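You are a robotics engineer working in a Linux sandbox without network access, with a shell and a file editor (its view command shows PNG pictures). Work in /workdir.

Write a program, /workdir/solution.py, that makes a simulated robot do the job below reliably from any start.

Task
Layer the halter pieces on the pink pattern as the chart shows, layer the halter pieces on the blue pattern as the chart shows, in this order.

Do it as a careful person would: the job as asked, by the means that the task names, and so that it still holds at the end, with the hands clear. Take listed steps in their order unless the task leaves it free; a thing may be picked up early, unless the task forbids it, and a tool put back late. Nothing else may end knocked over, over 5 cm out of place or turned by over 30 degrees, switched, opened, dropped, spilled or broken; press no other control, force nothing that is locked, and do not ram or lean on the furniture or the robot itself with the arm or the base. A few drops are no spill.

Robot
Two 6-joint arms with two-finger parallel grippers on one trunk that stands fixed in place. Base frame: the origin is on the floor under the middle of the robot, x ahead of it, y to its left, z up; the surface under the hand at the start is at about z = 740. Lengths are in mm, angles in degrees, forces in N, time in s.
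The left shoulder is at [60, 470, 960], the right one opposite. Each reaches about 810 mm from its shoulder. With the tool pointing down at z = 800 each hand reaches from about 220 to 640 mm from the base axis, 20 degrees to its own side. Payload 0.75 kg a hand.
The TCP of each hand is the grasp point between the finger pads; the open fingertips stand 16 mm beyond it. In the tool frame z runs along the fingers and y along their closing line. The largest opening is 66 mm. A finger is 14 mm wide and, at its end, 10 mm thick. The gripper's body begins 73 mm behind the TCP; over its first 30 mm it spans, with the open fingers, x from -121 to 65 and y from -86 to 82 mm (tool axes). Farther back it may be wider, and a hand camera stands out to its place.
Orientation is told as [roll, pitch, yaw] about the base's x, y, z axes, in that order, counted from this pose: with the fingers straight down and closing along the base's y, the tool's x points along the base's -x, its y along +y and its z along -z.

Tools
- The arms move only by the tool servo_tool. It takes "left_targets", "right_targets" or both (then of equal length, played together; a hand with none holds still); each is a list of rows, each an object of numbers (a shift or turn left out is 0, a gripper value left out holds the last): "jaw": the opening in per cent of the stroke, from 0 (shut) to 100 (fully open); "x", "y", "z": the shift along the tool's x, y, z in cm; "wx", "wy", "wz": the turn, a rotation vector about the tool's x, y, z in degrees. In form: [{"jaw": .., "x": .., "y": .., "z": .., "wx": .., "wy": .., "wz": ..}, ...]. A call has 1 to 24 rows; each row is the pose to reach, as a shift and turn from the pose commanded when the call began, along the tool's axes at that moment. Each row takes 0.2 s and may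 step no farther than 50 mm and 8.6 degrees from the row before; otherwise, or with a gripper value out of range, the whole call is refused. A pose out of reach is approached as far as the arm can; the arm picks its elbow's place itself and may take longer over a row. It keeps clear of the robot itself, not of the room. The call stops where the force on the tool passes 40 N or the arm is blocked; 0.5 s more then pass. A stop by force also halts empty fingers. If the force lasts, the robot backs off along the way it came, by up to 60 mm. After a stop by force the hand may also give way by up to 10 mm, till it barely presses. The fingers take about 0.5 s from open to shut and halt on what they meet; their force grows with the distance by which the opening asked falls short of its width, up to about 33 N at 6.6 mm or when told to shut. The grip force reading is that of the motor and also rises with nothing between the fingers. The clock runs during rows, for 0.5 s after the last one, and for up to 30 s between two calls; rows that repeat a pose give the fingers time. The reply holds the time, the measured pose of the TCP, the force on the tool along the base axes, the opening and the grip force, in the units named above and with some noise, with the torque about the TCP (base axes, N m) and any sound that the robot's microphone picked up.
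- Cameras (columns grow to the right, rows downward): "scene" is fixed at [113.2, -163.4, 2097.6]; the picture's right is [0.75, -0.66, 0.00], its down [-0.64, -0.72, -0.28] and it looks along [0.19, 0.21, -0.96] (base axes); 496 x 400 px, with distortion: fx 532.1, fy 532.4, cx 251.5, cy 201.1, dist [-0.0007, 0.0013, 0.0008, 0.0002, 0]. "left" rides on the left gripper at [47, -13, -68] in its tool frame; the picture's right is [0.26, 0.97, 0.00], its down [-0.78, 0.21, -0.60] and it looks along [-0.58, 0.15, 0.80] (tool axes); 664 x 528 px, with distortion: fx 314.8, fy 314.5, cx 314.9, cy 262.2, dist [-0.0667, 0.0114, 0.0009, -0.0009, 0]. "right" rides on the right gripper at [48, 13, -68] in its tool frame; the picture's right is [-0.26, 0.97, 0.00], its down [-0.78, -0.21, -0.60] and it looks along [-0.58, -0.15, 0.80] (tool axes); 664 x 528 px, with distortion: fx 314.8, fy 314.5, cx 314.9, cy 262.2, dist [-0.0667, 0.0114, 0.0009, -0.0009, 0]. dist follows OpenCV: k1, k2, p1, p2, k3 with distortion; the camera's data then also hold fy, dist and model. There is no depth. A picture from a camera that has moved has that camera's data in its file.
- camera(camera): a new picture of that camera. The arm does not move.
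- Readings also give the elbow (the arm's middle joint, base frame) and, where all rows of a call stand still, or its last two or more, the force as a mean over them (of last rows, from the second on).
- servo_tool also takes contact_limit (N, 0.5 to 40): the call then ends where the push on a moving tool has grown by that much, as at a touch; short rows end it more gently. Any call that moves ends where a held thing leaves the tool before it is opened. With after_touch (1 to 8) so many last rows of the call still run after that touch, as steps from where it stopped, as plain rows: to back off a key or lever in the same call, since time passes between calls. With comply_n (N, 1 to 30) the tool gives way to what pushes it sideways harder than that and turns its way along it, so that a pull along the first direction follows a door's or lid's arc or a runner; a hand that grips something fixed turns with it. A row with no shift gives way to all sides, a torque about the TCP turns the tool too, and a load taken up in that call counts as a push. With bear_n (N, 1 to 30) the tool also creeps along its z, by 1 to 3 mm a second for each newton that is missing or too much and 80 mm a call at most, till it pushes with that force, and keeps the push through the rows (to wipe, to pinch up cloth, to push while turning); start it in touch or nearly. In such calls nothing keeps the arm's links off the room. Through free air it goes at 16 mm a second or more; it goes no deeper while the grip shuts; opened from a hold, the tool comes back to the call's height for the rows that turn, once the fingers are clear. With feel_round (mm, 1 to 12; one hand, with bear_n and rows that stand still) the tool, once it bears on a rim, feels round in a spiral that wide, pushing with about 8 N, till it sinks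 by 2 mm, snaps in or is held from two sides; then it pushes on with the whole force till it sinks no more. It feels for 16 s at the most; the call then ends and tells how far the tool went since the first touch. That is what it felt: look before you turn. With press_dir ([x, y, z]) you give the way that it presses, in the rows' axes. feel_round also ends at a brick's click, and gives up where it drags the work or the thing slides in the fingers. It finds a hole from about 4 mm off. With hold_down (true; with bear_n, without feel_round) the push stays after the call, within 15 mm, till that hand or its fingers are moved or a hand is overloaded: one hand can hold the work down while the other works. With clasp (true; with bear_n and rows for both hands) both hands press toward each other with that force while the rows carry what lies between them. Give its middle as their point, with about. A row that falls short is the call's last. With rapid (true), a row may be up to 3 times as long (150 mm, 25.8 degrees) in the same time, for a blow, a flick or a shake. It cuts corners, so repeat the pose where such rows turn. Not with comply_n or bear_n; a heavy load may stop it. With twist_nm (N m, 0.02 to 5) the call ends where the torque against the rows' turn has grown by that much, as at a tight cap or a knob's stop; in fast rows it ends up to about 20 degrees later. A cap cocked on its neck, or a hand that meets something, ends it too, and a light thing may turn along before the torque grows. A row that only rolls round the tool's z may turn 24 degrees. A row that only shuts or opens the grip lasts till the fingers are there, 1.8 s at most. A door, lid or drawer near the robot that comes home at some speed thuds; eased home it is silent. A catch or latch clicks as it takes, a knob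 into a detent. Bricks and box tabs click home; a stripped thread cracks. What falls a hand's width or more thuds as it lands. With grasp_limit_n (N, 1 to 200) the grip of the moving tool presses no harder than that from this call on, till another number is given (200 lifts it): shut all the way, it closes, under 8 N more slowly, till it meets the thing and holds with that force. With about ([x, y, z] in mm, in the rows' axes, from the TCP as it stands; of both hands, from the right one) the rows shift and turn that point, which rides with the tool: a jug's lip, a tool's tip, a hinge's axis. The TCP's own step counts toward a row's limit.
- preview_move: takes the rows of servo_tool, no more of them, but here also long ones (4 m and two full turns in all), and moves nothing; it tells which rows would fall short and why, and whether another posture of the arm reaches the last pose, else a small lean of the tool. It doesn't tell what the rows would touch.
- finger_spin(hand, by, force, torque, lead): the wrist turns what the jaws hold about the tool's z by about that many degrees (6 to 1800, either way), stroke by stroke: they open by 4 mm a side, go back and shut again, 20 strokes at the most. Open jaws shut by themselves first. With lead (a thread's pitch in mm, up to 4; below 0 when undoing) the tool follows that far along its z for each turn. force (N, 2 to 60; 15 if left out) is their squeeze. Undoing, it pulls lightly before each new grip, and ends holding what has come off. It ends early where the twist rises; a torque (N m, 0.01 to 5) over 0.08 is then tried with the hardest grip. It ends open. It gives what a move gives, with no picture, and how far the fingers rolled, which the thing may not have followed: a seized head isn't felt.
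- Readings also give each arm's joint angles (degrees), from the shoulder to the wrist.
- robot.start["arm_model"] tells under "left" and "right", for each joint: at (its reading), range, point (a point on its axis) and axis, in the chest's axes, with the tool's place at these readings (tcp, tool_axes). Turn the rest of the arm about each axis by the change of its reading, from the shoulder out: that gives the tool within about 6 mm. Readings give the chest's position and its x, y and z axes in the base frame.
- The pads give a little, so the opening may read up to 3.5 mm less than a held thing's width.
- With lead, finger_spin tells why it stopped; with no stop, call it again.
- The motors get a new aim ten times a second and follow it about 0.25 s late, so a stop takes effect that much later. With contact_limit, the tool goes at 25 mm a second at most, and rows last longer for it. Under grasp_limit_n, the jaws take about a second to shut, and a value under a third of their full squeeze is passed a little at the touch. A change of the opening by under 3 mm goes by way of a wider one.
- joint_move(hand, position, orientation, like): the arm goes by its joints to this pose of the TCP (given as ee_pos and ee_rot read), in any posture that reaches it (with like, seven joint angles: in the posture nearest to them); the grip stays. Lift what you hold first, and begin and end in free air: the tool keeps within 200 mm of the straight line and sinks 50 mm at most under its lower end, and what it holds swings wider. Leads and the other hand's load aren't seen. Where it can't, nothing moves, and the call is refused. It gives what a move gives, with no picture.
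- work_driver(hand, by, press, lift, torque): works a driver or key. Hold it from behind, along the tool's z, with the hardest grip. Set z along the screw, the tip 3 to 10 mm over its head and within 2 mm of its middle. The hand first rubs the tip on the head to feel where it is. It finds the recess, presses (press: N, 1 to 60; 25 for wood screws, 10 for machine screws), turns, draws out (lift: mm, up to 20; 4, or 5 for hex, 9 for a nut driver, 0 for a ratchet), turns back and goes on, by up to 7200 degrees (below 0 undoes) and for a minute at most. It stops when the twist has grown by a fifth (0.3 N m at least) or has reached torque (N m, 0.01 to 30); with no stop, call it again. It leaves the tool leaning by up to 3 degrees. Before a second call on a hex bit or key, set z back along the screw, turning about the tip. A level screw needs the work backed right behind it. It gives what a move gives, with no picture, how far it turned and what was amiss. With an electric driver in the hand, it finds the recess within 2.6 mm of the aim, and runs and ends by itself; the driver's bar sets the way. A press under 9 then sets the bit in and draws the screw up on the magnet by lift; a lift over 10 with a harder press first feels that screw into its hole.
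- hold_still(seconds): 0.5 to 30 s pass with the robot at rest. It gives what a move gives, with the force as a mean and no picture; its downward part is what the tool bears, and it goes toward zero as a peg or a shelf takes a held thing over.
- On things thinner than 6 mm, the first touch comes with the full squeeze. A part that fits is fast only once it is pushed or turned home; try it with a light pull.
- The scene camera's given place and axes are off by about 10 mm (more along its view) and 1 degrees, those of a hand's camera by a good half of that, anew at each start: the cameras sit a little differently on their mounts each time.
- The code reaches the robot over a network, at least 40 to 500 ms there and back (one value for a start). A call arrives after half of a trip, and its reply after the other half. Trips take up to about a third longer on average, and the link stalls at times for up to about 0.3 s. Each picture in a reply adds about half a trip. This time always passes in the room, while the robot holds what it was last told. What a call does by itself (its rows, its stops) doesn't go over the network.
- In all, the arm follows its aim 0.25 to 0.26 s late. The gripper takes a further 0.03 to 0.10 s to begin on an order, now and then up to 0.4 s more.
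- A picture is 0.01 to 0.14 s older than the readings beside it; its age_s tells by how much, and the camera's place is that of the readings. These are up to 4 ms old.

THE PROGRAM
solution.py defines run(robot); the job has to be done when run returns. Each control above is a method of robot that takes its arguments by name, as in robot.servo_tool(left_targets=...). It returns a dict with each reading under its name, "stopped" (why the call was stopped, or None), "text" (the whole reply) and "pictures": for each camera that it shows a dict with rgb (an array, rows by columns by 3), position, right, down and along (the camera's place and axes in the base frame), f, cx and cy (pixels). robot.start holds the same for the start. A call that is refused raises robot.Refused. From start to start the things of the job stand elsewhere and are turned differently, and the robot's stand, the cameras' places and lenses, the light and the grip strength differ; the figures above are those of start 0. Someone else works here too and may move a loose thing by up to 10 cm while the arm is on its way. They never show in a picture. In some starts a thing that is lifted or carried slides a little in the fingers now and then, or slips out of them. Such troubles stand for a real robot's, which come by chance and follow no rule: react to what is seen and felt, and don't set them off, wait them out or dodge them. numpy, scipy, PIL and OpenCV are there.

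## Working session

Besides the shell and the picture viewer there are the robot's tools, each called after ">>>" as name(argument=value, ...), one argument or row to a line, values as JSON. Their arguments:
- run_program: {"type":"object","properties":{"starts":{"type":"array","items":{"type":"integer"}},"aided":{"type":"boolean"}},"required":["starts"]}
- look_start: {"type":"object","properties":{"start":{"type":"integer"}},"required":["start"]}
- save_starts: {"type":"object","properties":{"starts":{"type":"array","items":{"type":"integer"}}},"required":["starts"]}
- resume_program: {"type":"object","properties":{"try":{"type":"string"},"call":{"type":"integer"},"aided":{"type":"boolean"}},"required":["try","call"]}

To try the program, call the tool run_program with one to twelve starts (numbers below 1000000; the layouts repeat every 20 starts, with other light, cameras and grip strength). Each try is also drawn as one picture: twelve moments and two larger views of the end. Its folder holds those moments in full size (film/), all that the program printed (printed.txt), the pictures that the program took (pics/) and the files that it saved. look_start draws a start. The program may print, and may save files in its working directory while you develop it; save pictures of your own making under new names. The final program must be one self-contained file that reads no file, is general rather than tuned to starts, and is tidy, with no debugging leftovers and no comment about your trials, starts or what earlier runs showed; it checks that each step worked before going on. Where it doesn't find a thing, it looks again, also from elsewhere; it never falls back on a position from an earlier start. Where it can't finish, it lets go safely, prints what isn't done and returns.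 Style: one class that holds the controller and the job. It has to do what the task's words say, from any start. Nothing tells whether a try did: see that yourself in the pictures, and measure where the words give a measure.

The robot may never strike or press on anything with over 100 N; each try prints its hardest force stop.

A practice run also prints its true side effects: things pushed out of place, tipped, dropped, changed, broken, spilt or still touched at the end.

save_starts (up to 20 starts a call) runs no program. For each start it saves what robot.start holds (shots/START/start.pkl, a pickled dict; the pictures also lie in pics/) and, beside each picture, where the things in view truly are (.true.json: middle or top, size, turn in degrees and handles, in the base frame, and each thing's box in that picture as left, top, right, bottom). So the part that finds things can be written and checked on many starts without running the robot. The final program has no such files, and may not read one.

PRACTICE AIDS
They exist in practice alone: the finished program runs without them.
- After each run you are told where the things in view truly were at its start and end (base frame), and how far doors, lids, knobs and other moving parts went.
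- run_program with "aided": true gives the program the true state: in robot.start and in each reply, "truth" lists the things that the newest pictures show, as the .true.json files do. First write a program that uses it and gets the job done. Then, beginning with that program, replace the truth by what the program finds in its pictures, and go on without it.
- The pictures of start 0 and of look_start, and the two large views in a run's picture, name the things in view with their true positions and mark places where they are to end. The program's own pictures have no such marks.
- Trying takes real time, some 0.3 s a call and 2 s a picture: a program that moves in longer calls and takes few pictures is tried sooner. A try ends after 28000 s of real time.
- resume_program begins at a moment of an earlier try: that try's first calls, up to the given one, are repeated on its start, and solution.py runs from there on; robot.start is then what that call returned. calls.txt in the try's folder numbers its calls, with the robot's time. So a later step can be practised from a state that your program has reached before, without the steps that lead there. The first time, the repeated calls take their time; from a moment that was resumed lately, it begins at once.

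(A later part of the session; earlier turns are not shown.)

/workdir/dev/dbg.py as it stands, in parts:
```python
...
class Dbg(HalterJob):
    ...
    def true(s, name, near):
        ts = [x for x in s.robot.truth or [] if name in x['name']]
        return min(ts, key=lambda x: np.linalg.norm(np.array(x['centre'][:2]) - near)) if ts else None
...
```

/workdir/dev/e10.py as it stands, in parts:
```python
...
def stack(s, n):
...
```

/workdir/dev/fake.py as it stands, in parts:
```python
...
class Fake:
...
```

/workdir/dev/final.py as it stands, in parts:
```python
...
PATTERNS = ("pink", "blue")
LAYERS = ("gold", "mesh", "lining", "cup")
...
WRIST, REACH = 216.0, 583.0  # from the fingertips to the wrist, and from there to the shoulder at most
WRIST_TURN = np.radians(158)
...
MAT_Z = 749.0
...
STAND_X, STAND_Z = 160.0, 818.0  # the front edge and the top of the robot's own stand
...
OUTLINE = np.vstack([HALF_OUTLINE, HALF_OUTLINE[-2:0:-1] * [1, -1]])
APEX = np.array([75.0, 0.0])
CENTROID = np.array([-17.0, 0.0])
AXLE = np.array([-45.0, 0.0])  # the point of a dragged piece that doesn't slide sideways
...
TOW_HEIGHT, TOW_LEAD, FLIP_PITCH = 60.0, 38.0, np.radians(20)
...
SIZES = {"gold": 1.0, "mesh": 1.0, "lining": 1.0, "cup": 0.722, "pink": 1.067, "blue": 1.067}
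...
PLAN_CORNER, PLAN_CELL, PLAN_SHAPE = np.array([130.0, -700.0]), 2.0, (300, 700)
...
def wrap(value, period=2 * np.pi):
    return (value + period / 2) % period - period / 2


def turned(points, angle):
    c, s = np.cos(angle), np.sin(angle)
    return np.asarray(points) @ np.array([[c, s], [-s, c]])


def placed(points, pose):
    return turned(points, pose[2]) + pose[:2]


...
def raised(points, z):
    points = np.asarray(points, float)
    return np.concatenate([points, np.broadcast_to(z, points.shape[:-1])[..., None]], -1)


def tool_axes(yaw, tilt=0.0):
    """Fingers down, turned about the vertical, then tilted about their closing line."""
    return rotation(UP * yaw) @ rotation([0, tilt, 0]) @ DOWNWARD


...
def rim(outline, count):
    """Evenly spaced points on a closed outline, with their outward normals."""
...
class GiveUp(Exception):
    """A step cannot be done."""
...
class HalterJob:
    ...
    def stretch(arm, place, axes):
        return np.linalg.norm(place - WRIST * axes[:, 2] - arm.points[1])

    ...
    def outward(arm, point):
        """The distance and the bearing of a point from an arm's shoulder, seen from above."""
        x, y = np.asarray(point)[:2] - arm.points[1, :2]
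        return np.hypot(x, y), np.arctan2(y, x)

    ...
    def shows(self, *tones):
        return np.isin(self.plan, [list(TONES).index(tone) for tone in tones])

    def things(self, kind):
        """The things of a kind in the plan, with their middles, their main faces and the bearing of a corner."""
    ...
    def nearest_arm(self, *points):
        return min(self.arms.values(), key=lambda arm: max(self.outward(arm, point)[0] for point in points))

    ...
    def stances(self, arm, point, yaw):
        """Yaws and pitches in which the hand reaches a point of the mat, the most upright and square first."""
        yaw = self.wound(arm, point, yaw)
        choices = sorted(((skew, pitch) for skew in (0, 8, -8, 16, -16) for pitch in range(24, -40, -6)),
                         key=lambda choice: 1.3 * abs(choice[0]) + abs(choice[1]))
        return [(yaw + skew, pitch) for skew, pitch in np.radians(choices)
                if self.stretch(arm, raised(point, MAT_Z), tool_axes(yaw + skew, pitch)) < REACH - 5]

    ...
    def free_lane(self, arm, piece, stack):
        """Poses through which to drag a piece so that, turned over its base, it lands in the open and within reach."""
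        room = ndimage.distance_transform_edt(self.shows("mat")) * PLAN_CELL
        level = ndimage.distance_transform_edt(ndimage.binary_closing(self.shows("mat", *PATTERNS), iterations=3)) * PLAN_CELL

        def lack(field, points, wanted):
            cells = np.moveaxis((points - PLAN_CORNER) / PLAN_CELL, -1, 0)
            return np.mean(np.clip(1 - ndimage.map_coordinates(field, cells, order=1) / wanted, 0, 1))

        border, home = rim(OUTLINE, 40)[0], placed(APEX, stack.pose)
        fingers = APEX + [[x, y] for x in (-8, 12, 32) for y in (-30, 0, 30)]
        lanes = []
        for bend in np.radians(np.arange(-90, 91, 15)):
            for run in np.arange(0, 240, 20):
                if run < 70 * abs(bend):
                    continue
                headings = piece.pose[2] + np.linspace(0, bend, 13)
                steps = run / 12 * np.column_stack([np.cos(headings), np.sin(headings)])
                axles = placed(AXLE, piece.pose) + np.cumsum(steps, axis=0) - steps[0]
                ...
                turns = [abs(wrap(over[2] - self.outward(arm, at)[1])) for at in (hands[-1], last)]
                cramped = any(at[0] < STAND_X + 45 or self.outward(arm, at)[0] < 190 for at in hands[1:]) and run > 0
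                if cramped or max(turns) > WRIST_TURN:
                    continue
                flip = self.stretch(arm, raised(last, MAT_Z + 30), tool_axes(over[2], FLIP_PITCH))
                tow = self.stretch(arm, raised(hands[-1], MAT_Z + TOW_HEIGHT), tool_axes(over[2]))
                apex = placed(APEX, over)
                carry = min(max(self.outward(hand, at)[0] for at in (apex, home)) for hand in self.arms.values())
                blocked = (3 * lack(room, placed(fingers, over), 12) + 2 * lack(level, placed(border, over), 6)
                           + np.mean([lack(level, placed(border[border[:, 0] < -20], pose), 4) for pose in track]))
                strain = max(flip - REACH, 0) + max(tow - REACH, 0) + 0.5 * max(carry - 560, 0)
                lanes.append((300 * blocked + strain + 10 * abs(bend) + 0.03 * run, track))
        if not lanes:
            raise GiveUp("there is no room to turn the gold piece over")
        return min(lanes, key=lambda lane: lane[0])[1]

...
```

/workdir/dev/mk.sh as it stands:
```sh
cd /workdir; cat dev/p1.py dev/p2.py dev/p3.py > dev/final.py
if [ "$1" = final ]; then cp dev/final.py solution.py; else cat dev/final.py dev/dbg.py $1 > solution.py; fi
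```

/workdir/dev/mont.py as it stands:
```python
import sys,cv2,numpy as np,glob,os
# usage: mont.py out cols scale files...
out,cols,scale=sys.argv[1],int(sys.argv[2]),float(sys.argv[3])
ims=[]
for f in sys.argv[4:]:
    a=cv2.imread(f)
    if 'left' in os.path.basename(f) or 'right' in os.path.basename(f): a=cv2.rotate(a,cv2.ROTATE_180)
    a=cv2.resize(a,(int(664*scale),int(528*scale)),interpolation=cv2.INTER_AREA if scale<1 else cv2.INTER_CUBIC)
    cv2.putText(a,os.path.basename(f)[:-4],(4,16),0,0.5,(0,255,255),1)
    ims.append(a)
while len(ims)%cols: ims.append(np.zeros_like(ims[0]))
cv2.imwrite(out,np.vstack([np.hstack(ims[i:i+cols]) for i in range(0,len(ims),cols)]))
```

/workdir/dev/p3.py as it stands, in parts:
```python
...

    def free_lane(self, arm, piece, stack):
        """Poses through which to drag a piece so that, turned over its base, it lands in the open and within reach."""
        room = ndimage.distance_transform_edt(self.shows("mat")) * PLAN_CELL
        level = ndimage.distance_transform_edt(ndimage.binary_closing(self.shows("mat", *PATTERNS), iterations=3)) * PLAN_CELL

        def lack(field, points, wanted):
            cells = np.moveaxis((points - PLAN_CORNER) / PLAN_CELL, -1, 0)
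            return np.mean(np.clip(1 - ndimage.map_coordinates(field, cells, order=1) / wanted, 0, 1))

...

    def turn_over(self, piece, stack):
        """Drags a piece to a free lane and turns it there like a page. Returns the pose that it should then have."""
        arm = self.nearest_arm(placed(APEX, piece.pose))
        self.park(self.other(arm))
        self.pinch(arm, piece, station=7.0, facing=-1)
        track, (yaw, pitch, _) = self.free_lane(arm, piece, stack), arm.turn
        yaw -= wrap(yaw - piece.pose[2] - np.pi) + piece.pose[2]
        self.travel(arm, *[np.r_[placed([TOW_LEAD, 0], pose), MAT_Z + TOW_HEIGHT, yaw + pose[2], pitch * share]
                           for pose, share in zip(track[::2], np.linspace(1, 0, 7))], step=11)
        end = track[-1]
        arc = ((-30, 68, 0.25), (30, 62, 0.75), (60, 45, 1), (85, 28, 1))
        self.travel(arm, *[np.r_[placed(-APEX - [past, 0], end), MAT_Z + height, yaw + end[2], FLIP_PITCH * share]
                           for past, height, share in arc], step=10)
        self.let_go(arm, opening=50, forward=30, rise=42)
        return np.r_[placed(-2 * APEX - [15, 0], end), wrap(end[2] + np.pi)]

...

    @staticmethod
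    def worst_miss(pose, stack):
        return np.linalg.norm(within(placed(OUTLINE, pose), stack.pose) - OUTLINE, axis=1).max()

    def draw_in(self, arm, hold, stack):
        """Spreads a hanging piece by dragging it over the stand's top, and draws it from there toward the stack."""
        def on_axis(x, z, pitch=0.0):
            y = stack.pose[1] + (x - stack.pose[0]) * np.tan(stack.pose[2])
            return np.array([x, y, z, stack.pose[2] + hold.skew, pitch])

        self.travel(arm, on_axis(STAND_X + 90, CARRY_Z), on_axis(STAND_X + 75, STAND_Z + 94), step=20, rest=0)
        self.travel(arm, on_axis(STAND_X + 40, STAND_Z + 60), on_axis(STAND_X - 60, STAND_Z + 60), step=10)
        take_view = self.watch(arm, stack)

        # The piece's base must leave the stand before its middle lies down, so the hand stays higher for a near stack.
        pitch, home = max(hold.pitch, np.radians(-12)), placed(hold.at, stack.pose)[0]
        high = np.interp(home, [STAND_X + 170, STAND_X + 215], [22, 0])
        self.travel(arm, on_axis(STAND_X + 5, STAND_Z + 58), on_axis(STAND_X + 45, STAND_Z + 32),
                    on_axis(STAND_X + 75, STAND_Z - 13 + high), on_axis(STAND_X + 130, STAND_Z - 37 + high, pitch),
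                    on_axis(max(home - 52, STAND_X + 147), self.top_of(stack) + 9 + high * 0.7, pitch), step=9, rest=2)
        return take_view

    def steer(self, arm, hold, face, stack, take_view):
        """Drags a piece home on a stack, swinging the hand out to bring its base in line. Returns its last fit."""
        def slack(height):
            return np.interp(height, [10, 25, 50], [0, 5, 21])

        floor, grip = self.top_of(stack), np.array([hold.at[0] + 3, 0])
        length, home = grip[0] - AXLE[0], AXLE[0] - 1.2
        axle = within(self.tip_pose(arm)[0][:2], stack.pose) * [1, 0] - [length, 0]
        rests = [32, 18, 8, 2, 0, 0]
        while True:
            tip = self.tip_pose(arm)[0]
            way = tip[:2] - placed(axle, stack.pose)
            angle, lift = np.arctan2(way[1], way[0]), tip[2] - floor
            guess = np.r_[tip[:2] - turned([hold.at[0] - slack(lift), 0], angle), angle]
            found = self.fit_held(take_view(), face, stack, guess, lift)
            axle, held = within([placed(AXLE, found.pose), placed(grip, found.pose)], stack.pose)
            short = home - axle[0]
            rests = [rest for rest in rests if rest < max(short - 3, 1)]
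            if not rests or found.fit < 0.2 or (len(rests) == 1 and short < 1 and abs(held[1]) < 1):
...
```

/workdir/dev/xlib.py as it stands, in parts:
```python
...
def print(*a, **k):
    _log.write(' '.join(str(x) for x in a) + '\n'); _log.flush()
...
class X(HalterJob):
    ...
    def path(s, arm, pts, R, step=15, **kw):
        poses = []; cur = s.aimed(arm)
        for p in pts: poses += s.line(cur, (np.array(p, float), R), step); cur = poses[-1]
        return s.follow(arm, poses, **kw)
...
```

```bash
cd /workdir && python - <<'EOF'
import re
s = open('dev/p3.py').read()
s = s.replace("""        border, home = rim(OUTLINE, 40)[0], placed(APEX, stack.pose)
""", """        body, home = np.vstack([rim(OUTLINE, 30)[0], rim((OUTLINE + CENTROID) / 2, 15)[0]]), placed(APEX, stack.pose)
""")
s = s.replace("""2 * lack(level, placed(border, over), 6)
                           + np.mean([lack(level, placed(border[border[:, 0] < -20], pose), 4) for pose in track]))""",
"""2 * lack(level, placed(body, over), 6)
                           + 2 * max(lack(level, placed(body[body[:, 0] < 10], pose), 4) for pose in track))""")
open('dev/p3.py', 'w').write(s)
EOF
sh dev/mk.sh
cat > tmp/lane.py <<'EOF'
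import sys, os, time; sys.path[:0]=['/workdir','/workdir/dev']; os.chdir('/workdir/tmp')
import final as m, fake, numpy as np, cv2
from types import SimpleNamespace as NS
PAL = np.array([[60,120,60],[0,215,255],[0,128,128],[255,255,255],[150,190,240],[40,40,40],[200,100,255],[255,150,60],[128,0,128]], np.uint8)
ims=[]
for n in (1, 0, 2, 12, 15, 16):
  for second in (0, 1):
    r = fake.Fake(n, m); j = m.HalterJob(r); plan = np.full(m.PLAN_SHAPE, 8, np.uint8)
    px = lambda P: np.rint((np.asarray(P) - m.PLAN_CORNER)/2)[..., ::-1].astype(np.int32)
    cv2.fillPoly(plan, [px(r.b + np.array([[-185, -440], [185, -440], [185, 440], [-185, 440]]))], 0)
    I = r.items
    if second:
        for k in (2, 4, 6, 8): I[k]['pose'] = I[0]['pose']
        I[2]['face'] = 'plain'
    piece = I[2 + second]
    for it in I:
        if it is not piece: cv2.fillPoly(plan, [px(m.placed(m.OUTLINE*m.SIZES[it['kind']], it['pose']))], list(m.TONES).index(it['face']))
    j.plan = plan.astype(int); j.stacks = {c: NS(colour=c, pose=I[k]['pose'], layers=4*second*(1-k)) for k, c in enumerate(m.PATTERNS)}
    arm = j.nearest_arm(m.placed(m.APEX, piece['pose'])); t0 = time.time()
    tr = j.free_lane(arm, NS(pose=piece['pose']), j.stacks[m.PATTERNS[second]]); over = np.r_[m.placed([-165, 0], tr[-1]), tr[-1][2] + np.pi]
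    ap = m.placed(m.APEX, over); a2 = j.nearest_arm(ap, m.placed(m.APEX, I[second]['pose']))
    print(n, second, arm.name, 'bend', np.degrees(tr[-1][2] - tr[0][2]).round(), tr[-1][:2].round(), 'apex', ap.round(), a2.name, round(j.outward(a2, ap)[0]), np.degrees(j.stances(a2, ap, over[2])[:1]).round(), round(time.time() - t0, 1))
    im = PAL[plan].copy()
    for p in tr[::3]: cv2.polylines(im, [px(m.placed(m.OUTLINE, p))], True, (0, 215, 255), 1)
    cv2.polylines(im, [px(m.placed(m.OUTLINE, over))], True, (0, 0, 255), 2); ims.append(im[::-1, ::-1][:, 50:600])
cv2.imwrite('a.png', np.vstack([np.hstack(ims[i:i+4]) for i in range(0, 12, 4)]))
EOF
OMP_NUM_THREADS=1 python tmp/lane.py
```

```text
1 0 left bend 15.0 [294. 302.] apex [526. 364.] left 478 [[15.  0.]] 0.2
1 1 right bend -30.0 [304.  48.] apex [512. -72.] right 602 [[-22. -18.]] 0.4
0 0 left bend -45.0 [269. 546.] apex [438. 376.] left 390 [[-45.   0.]] 0.3
0 1 left bend 30.0 [335.  37.] apex [543. 157.] left 576 [[30.  0.]] 0.4
2 0 left bend 15.0 [294. 452.] apex [526. 514.] left 468 [[15.  0.]] 0.2
2 1 left bend 0.0 [288. 120.] apex [528. 120.] left 584 [[ 0. -6.]] 0.4
12 0 left bend 15.0 [294. 402.] apex [526. 464.] left 466 [[15.  0.]] 0.2
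12 1 left bend 15.0 [272.  27.] apex [504.  89.] left 585 [[15. -6.]] 0.4
15 0 left bend 15.0 [344. 402.] apex [576. 464.] left 516 [[15.  0.]] 0.4
15 1 left bend 30.0 [335. -13.] apex [543. 107.] left 604 [[ 30. -24.]] 0.5
16 0 left bend 15.0 [244. 352.] apex [476. 414.] left 419 [[15.  0.]] 0.2
16 1 left bend 30.0 [254. -58.] apex [462.  62.] right 667 [[ 30. -30.]] 0.5
```

View /workdir/tmp/a.png

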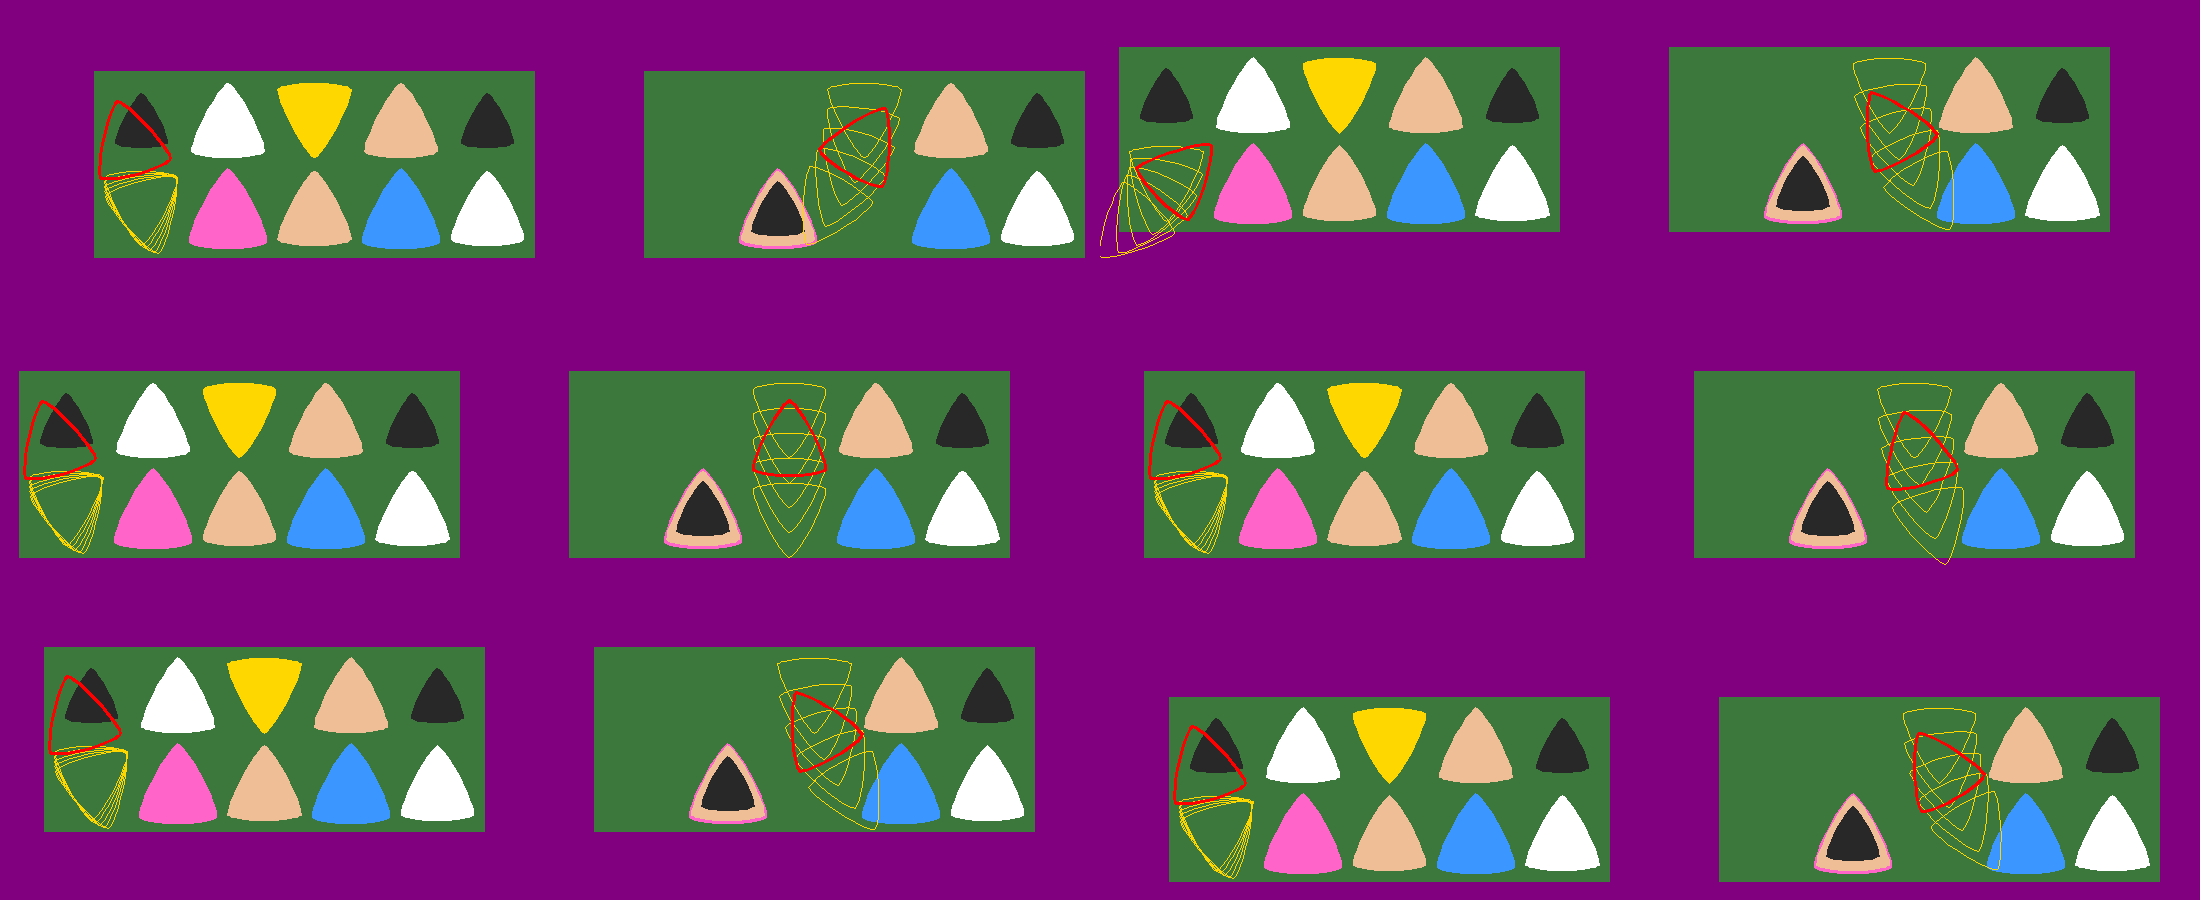

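```bash
cd /workdir && python - <<'EOF'
s = open('dev/p3.py').read()
a = s.index("    def free_lane("); b = s.index("    def turn_over(")
s = s[:a] + '''    @staticmethod
    def track(start, bend, radius, run):
        """The poses of a piece that is dragged round a bend and then straight on."""
        arc = radius * abs(bend)
        way = np.linspace(0, arc + run, 13)
        headings = start[2] + bend * np.minimum(way / max(arc, 1), 1)
        steps = np.diff(way)[:, None] * np.array([turned([1, 0], angle) for angle in (headings[1:] + headings[:-1]) / 2])
        axles = placed(AXLE, start) + np.vstack([[0, 0], np.cumsum(steps, axis=0)])
        return [np.r_[at - turned(AXLE, angle), angle] for at, angle in zip(axles, headings)]

    def free_lane(self, arm, piece, stack):
        """A track along which to drag a piece so that, turned over its base, it lands in the open and within reach."""
        taken = np.any([self.shows()] + [thing.blob for kind in LAYERS for thing in self.things(kind)], axis=0)
        level = ndimage.binary_closing(self.shows("mat", *PATTERNS), iterations=3)
        bare, level, free = (ndimage.distance_transform_edt(area) * PLAN_CELL for area in (self.shows("mat"), level, ~taken))

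        def lack(room, points, wanted):
            cells = np.moveaxis((points - PLAN_CORNER) / PLAN_CELL, -1, 0)
            return np.mean(np.clip(1 - ndimage.map_coordinates(room, cells, order=1) / wanted, 0, 1), axis=-1)

        body, home = np.vstack([rim(OUTLINE, 30)[0], rim((OUTLINE + CENTROID) / 2, 15)[0]]), placed(APEX, stack.pose)
        fingers = APEX + [[x, y] for x in (-8, 12, 32) for y in (-30, 0, 30)]

        def cost(track):
            hands = np.array([placed([TOW_LEAD, 0], pose) for pose in track])
            over = np.r_[placed(-2 * APEX - [15, 0], track[-1]), track[-1][2] + np.pi]
            cramped = hands[1:, 0].min() < min(STAND_X + 45, hands[0, 0])
            folded = min(self.outward(arm, at)[0] for at in hands) < 170
            twisted = max(abs(wrap(over[2] - self.outward(arm, at)[1])) for at in (hands[-1], over)) > WRIST_TURN
            if cramped or folded or twisted:
                return np.inf
            flip = self.stretch(arm, raised(over[:2], MAT_Z + 30), tool_axes(over[2], FLIP_PITCH))
            tow = self.stretch(arm, raised(hands[-1], MAT_Z + TOW_HEIGHT), tool_axes(over[2]))
            carry = min(max(self.outward(hand, at)[0] for at in (placed(APEX, over), home)) for hand in self.arms.values())
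            blocked = (3 * lack(bare, placed(fingers, over), 12) + lack(level, placed(body, over), 4)
                       + 3 * lack(free, placed(body, over), 12)
                       + 4 * lack(free, np.array([placed(body, pose) for pose in track]), 6).max())
            strain = max(flip - REACH, 0) + max(tow - REACH, 0) + 0.3 * max(carry - 560, 0)
            return 300 * blocked + strain + 10 * abs(track[-1][2] - track[0][2]) + 0.03 * np.linalg.norm(hands[-1] - hands[0])

        tracks = [self.track(piece.pose, np.radians(bend), radius, run) for bend in range(-105, 106, 15)
                  for radius in (70, 150, 300) for run in range(0, 220, 20) if radius * abs(np.radians(bend)) + run < 260]
        best = min(tracks, key=cost)
        if cost(best) == np.inf:
            raise GiveUp("there is no room to turn the gold piece over")
        return best

''' + s[b:]
open('dev/p3.py', 'w').write(s)
EOF
sh dev/mk.sh; OMP_NUM_THREADS=1 python tmp/lane.py
```

```text
1 0 left bend 90.0 [287. 121.] apex [287. 361.] left 252 [[90.  0.]] 0.8
1 1 right bend 30.0 [ 257. -143.] apex [465. -23.] right 604 [[ 30. -12.]] 1.0
0 0 left bend -45.0 [255. 556.] apex [425. 386.] left 374 [[-45.   0.]] 0.9
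0 1 left bend 15.0 [288.  52.] apex [520. 114.] left 581 [[15. -6.]] 1.2
2 0 left bend -60.0 [244. 592.] apex [364. 384.] left 316 [[-60.   0.]] 1.0
2 1 left bend 0.0 [288. 120.] apex [528. 120.] left 584 [[ 0. -6.]] 1.1
12 0 left bend -60.0 [244. 542.] apex [364. 334.] left 333 [[-60.   0.]] 0.9
12 1 left bend -105.0 [492. 260.] apex [430.  28.] right 620 [[-105.   18.]] 1.1
15 0 left bend -45.0 [255. 506.] apex [425. 336.] left 388 [[-45.   0.]] 0.9
15 1 left bend -105.0 [557. 318.] apex [495.  86.] left 580 [[-105.   -6.]] 1.2
16 0 left bend 15.0 [245. 352.] apex [477. 414.] left 421 [[15.  0.]] 0.8
16 1 left bend -105.0 [447. 229.] apex [385.  -3.] right 569 [[-103.    0.]] 1.1
```

View /workdir/tmp/a.png

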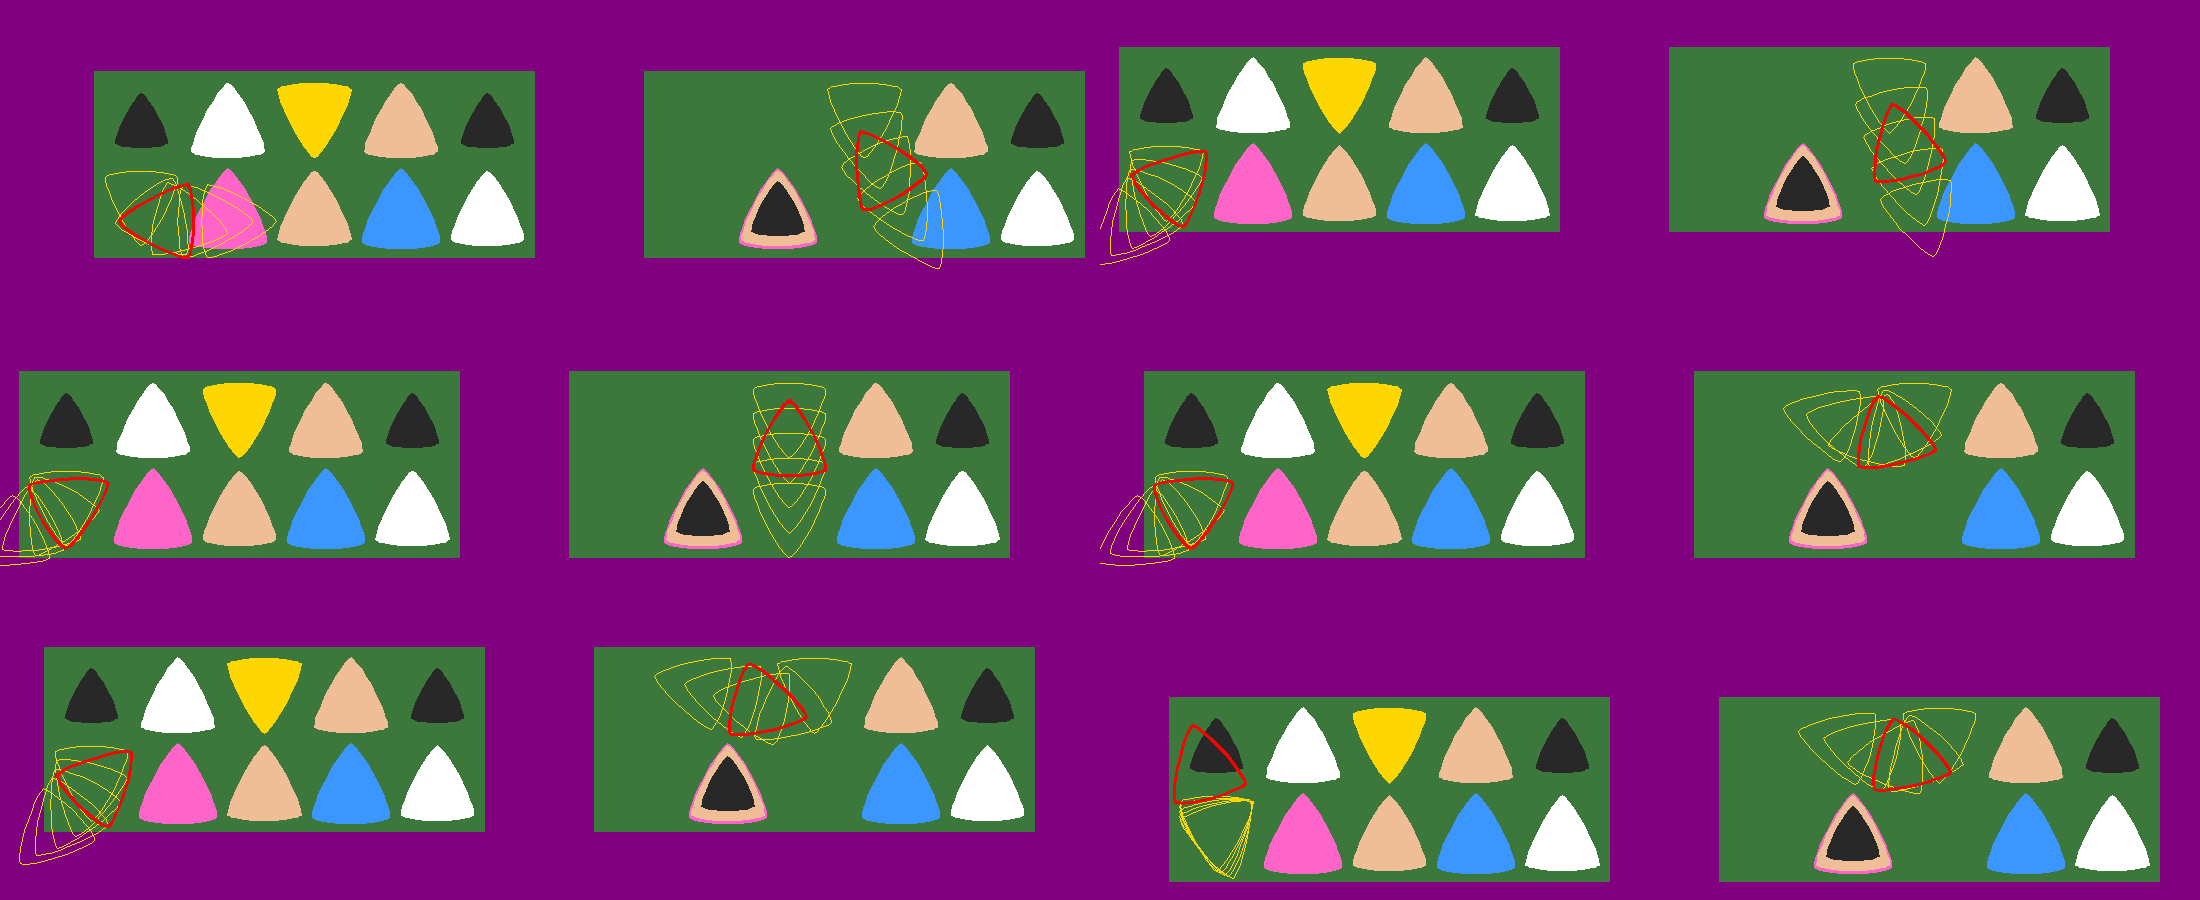

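```bash
cd /workdir && cut -c1-200 runs/021_start16/log.txt | head -40; python - <<'EOF'
import json,glob
for n in (16,1,0):
    t=json.load(open(glob.glob(f'shots/{n}/pics/*scene*.true.json')[0]))['things']
    print(n,[(x['name'],x['centre'],x.get('size')) for x in t if not any(k in x['name'] for k in ('piece','cup','pattern'))])
EOF
python dev/mont.py tmp/a.png 3 1.0 shots/16/pics/000_scene.png shots/0/pics/000_scene.png shots/1/pics/000_scene.png
```

```text
off [-3.9 -2.1]
off [-3.7 -2.8]
  preview 0.0 left hand would fall short: row 1 (row 1: the arm would meet the robot's body; short by 28.0 mm and 0.0 degree
  preview -6.000000000000001 left hand would fall short: row 1 (row 1: the arm would meet the robot's body; short by 38.0 mm and 1.0 degree
  preview 6.000000000000001 left hand would fall short: row 1 (row 1: the arm would meet the robot's body; short by 13.0 mm and 1.0 degree
  preview 0.0 left hand would fall short: row 1 (row 1: the arm would meet the robot's body; short by 32.0 mm and 2.0 degree
  preview 0.0 left hand would fall short: row 1 (row 1: the arm would meet the robot's body; short by 29.0 mm and 2.0 degree
  preview -12.000000000000002 left hand would fall short: row 1 (row 1: the arm would meet the robot's body; short by 52.0 mm and 2.0 degree
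   land 752.2:28 xy [-0.8  0.6]
  GRIPSTOP 45.7 [190.7 366.4 752.6] stopped in row 1 (left hand): the force on the tool passed its limit at 40 N (the readings are from after the stop); the commanded pose is now the measured one
PINCH l [-7.3 -0.2] z 752.2 stops 1 1.7 tilt 12 dyaw 0
LAY pink gold l Y2 143 140 111 | w 144 c [12.  8.] dy -12 o 1.6
LAY pink gold l Y1 144 137 | w 145 c [16. 11.] dy 12 o 1.6
RESULT [26.1 13.3] ang 4.8 fit 62/120 top 755.0 all [[25, 14]]
   land 750.7:6 750.3:9 750.2:13 xy [-0.3 -0.4]
  GRIPSTOP 1.6 [502.  190.8 750.6] stopped in row 1 (left hand): the force on the tool passed its limit at 40 N (the readings are from after the stop); the commanded pose is now the measured one
PINCH l [-7.6 -0.1] z 750.2 stops 1 1.6 tilt 0 dyaw 0
LAY pink mesh l U 145 144 | w 144 c [ 2. -1.] dy 12 o 1.6
RESULT [ 3.  -1.1] ang -0.1 fit 73/85 top 762.0 all [[25, 14], [3, -1]]
   land 750.6:5 750.5:11 xy [ 1.5 -0.4]
  GRIPSTOP 1.5 [327.1  17.7 750.4] stopped in row 1 (left hand): the force on the tool passed its limit at 40 N (the readings are from after the stop); the commanded pose is now the measured one
PINCH l [-5.8  0.5] z 750.5 stops 1 1.5 tilt 0 dyaw 0
LAY pink lining l U 145 145 | w 144 c [23.  0.] dy 0 o 1.5
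RESULT [24.1  0.5] ang -0.3 fit 33/106 top 771.0 all [[25, 14], [3, -1], [24, 0]]
   land 750.0:5 749.8:6 749.8:9 xy [1.  0.8]
PINCH r [-11.1  -2.4] z 749.8 stops 0 1.8 tilt 0 dyaw 0
LAY blue gold r Y1 138 81 | w 78 c [ 39. -11.] dy 12 o 2.1
LAY blue gold r Y2 141 128 81 | w 106 c [41. 12.] dy -12 o 2.0
RESULT [32.5 17. ] ang 0.3 fit 31/120 top 786.0 all [[33, 17]]
   land 750.0:10 750.0:12 xy [-1.2 -0.6]
  GRIPSTOP 1.6 [ 324.5 -329.9  750.1] stopped in row 1 (right hand): the force on the tool passed its limit at 40 N (the readings are from after the stop); the commanded pose is now the measured one
PINCH r [-8.7 -0.3] z 750.0 stops 1 1.6 tilt 0 dyaw 0
LAY blue mesh r U 145 144 | w 143 c [21.  2.] dy 12 o 1.6
RESULT [20.9  2.8] ang -0.2 fit 26/120 top 772.0 all [[69, 26], [22, 3]]
   land 749.9:9 749.8:13 xy [1.3 1.7]
  GRIPSTOP 1.6 [ 503.5 -154.8  750. ] stopped in row 1 (right hand): the force on the tool passed its limit at 40 N (the readings are from after the stop); the commanded pose is now the measured one
PINCH r [-6.2  1.2] z 749.8 stops 1 1.6 tilt 0 dyaw 0
LAY blue lining r U 144 144 | w 145 c [18.  0.] dy 12 o 1.6
RESULT [17.4  2.5] ang 0.0 fit 15/119 top 785.0 all [[71, 36], [41, 9], [18, 2]]
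16 [('green work board', [350.0, 20.0, 744.0], [880.0, 370.0, 9.0]), ('black thumb nut', [665.0, -180.0, 1175.0], [25.0, 24.0, 12.0]), ('black thumb nut', [665.0, -240.0, 1175.0], [25.0, 24.0, 12.0]), ('winder bed', [710.0, 20.0, 1200.0], [260.0, 120.0, 62.0]), ('long green board', [730.0, 20.0, 1174.0], [760.0, 200.0, 29.0]), ('stop latch', [725.0, -304.0, 1173.0], [51.0, 18.0, 8.0])]
1 [('green work board', [400.0, -30.0, 744.0], [880.0, 370.0, 9.0]), ('black thumb nut', [715.0, -230.0, 1175.0], [25.0, 24.0, 12.0]), ('black thumb nut', [715.0, -290.0, 1175.0], [25.0, 24.0, 12.0]), ('chart', [754.0, -207.0, 873.0], [420.0, 193.0, 265.0]), ('winder bed', [760.0, -30.0, 1200.0], [260.0, 120.0, 62.0])]
0 [('green work board', [450.0, 120.0, 744.0], [880.0, 370.0, 9.0]), ('black thumb nut', [765.0, -80.0, 1175.0], [25.0, 24.0, 12.0]), ('black thumb nut', [765.0, -140.0, 1175.0], [25.0, 24.0, 12.0])]
```

View /workdir/tmp/a.png

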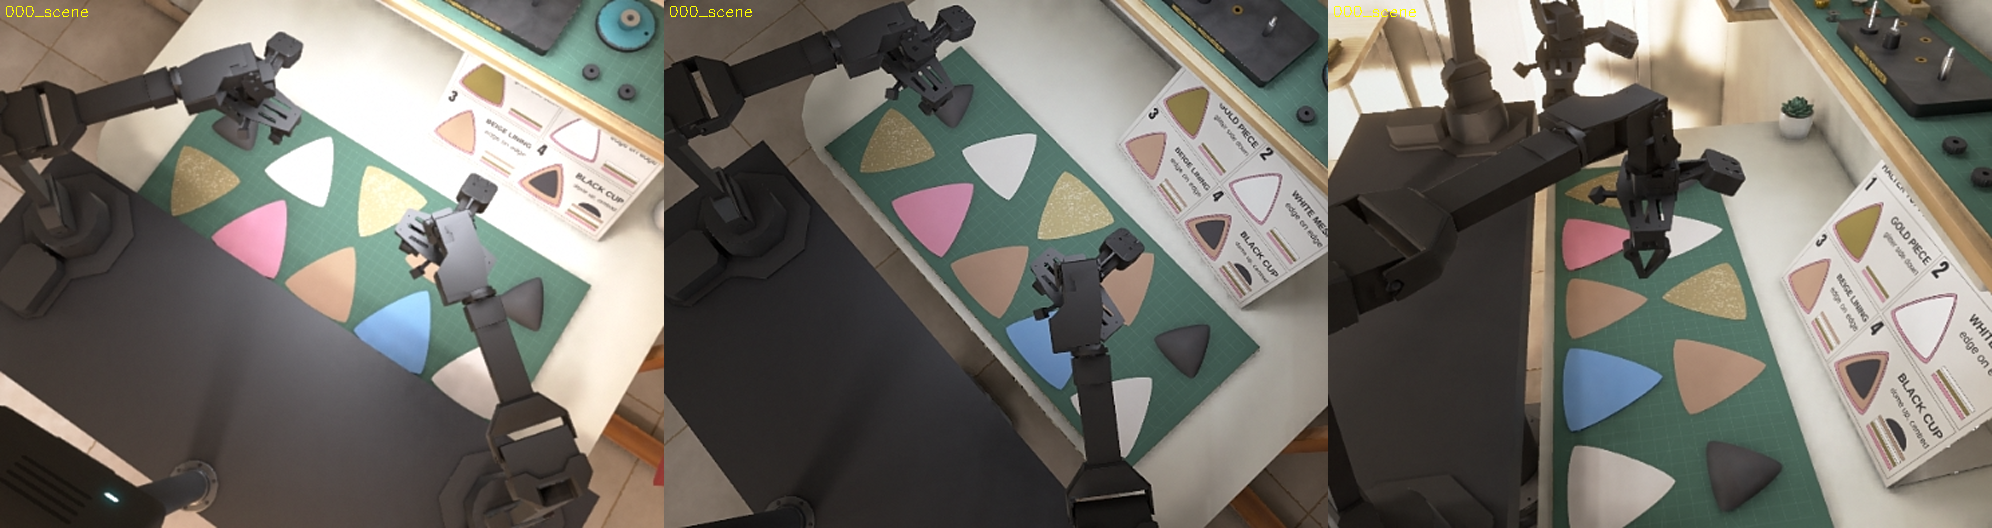

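```bash
cd /workdir && python - <<'EOF'
s = open('dev/p3.py').read()
s = s.replace("""        level = ndimage.binary_closing(self.shows("mat", *PATTERNS), iterations=3)
        bare, level, free = (ndimage.distance_transform_edt(area) * PLAN_CELL for area in (self.shows("mat"), level, ~taken))
""", """        bare, free = (ndimage.distance_transform_edt(area) * PLAN_CELL for area in (self.shows("mat"), ~taken))
        low, high = np.percentile(self.cells[bare > 4], [0.2, 99.8], axis=0) + [[-6], [6]]
""")
s = s.replace("min(STAND_X + 45, hands[0, 0])", "min(STAND_X + 30, hands[0, 0])")
s = s.replace("""            blocked = (3 * lack(bare, placed(fingers, over), 12) + lack(level, placed(body, over), 4)
                       + 3 * lack(free, placed(body, over), 12)
                       + 4 * lack(free, np.array([placed(body, pose) for pose in track]), 6).max())
            strain = max(flip - REACH, 0) + max(tow - REACH, 0) + 0.3 * max(carry - 560, 0)
            return 300 * blocked + strain + 10 * abs(track[-1][2] - track[0][2]) + 0.03 * np.linalg.norm(hands[-1] - hands[0])
""", """            swept = np.array([placed(body, pose) for pose in track + [over]])
            blocked = lack(bare, placed(fingers, over), 12) + lack(free, swept[-1], 12) + 1.5 * lack(free, swept, 6).max()
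            astray = np.abs(swept - np.clip(swept, low, high)).sum(2).mean(1).max()
            strain = max(flip - REACH, 0) + max(tow - REACH, 0) + 0.3 * max(carry - 560, 0)
            effort = 40 * abs(track[-1][2] - track[0][2]) + 0.03 * np.linalg.norm(hands[-1] - hands[0])
            return 900 * blocked + 30 * astray + strain + effort
""")
open('dev/p3.py', 'w').write(s)
EOF
sh dev/mk.sh; OMP_NUM_THREADS=1 python tmp/lane.py
```

```text
1 0 left bend 90.0 [287. 121.] apex [287. 361.] left 252 [[90.  0.]] 0.8
1 1 right bend 45.0 [ 275. -164.] apex [445.   6.] right 612 [[ 45. -12.]] 1.2
0 0 left bend 90.0 [337. 271.] apex [337. 511.] left 280 [[90.  0.]] 1.2
0 1 left bend 45.0 [325. -14.] apex [495. 156.] left 536 [[45.  0.]] 1.4
2 0 left bend 90.0 [287. 271.] apex [287. 511.] left 230 [[90.  0.]] 0.9
2 1 left bend 0.0 [288. 120.] apex [528. 120.] left 584 [[ 0. -6.]] 1.2
12 0 left bend 90.0 [287. 221.] apex [287. 461.] left 227 [[90.  0.]] 1.0
12 1 left bend 15.0 [277.  12.] apex [508.  74.] left 598 [[ 15. -12.]] 1.2
15 0 left bend 90.0 [337. 221.] apex [337. 461.] left 277 [[90.  0.]] 1.2
15 1 left bend 45.0 [325. -64.] apex [495. 106.] left 567 [[45.  0.]] 1.2
16 0 left bend 90.0 [237. 171.] apex [237. 411.] left 186 [[90.  0.]] 0.8
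16 1 left bend 0.0 [238.  20.] apex [478.  20.] right 644 [[ -0. -36.]] 1.1
```

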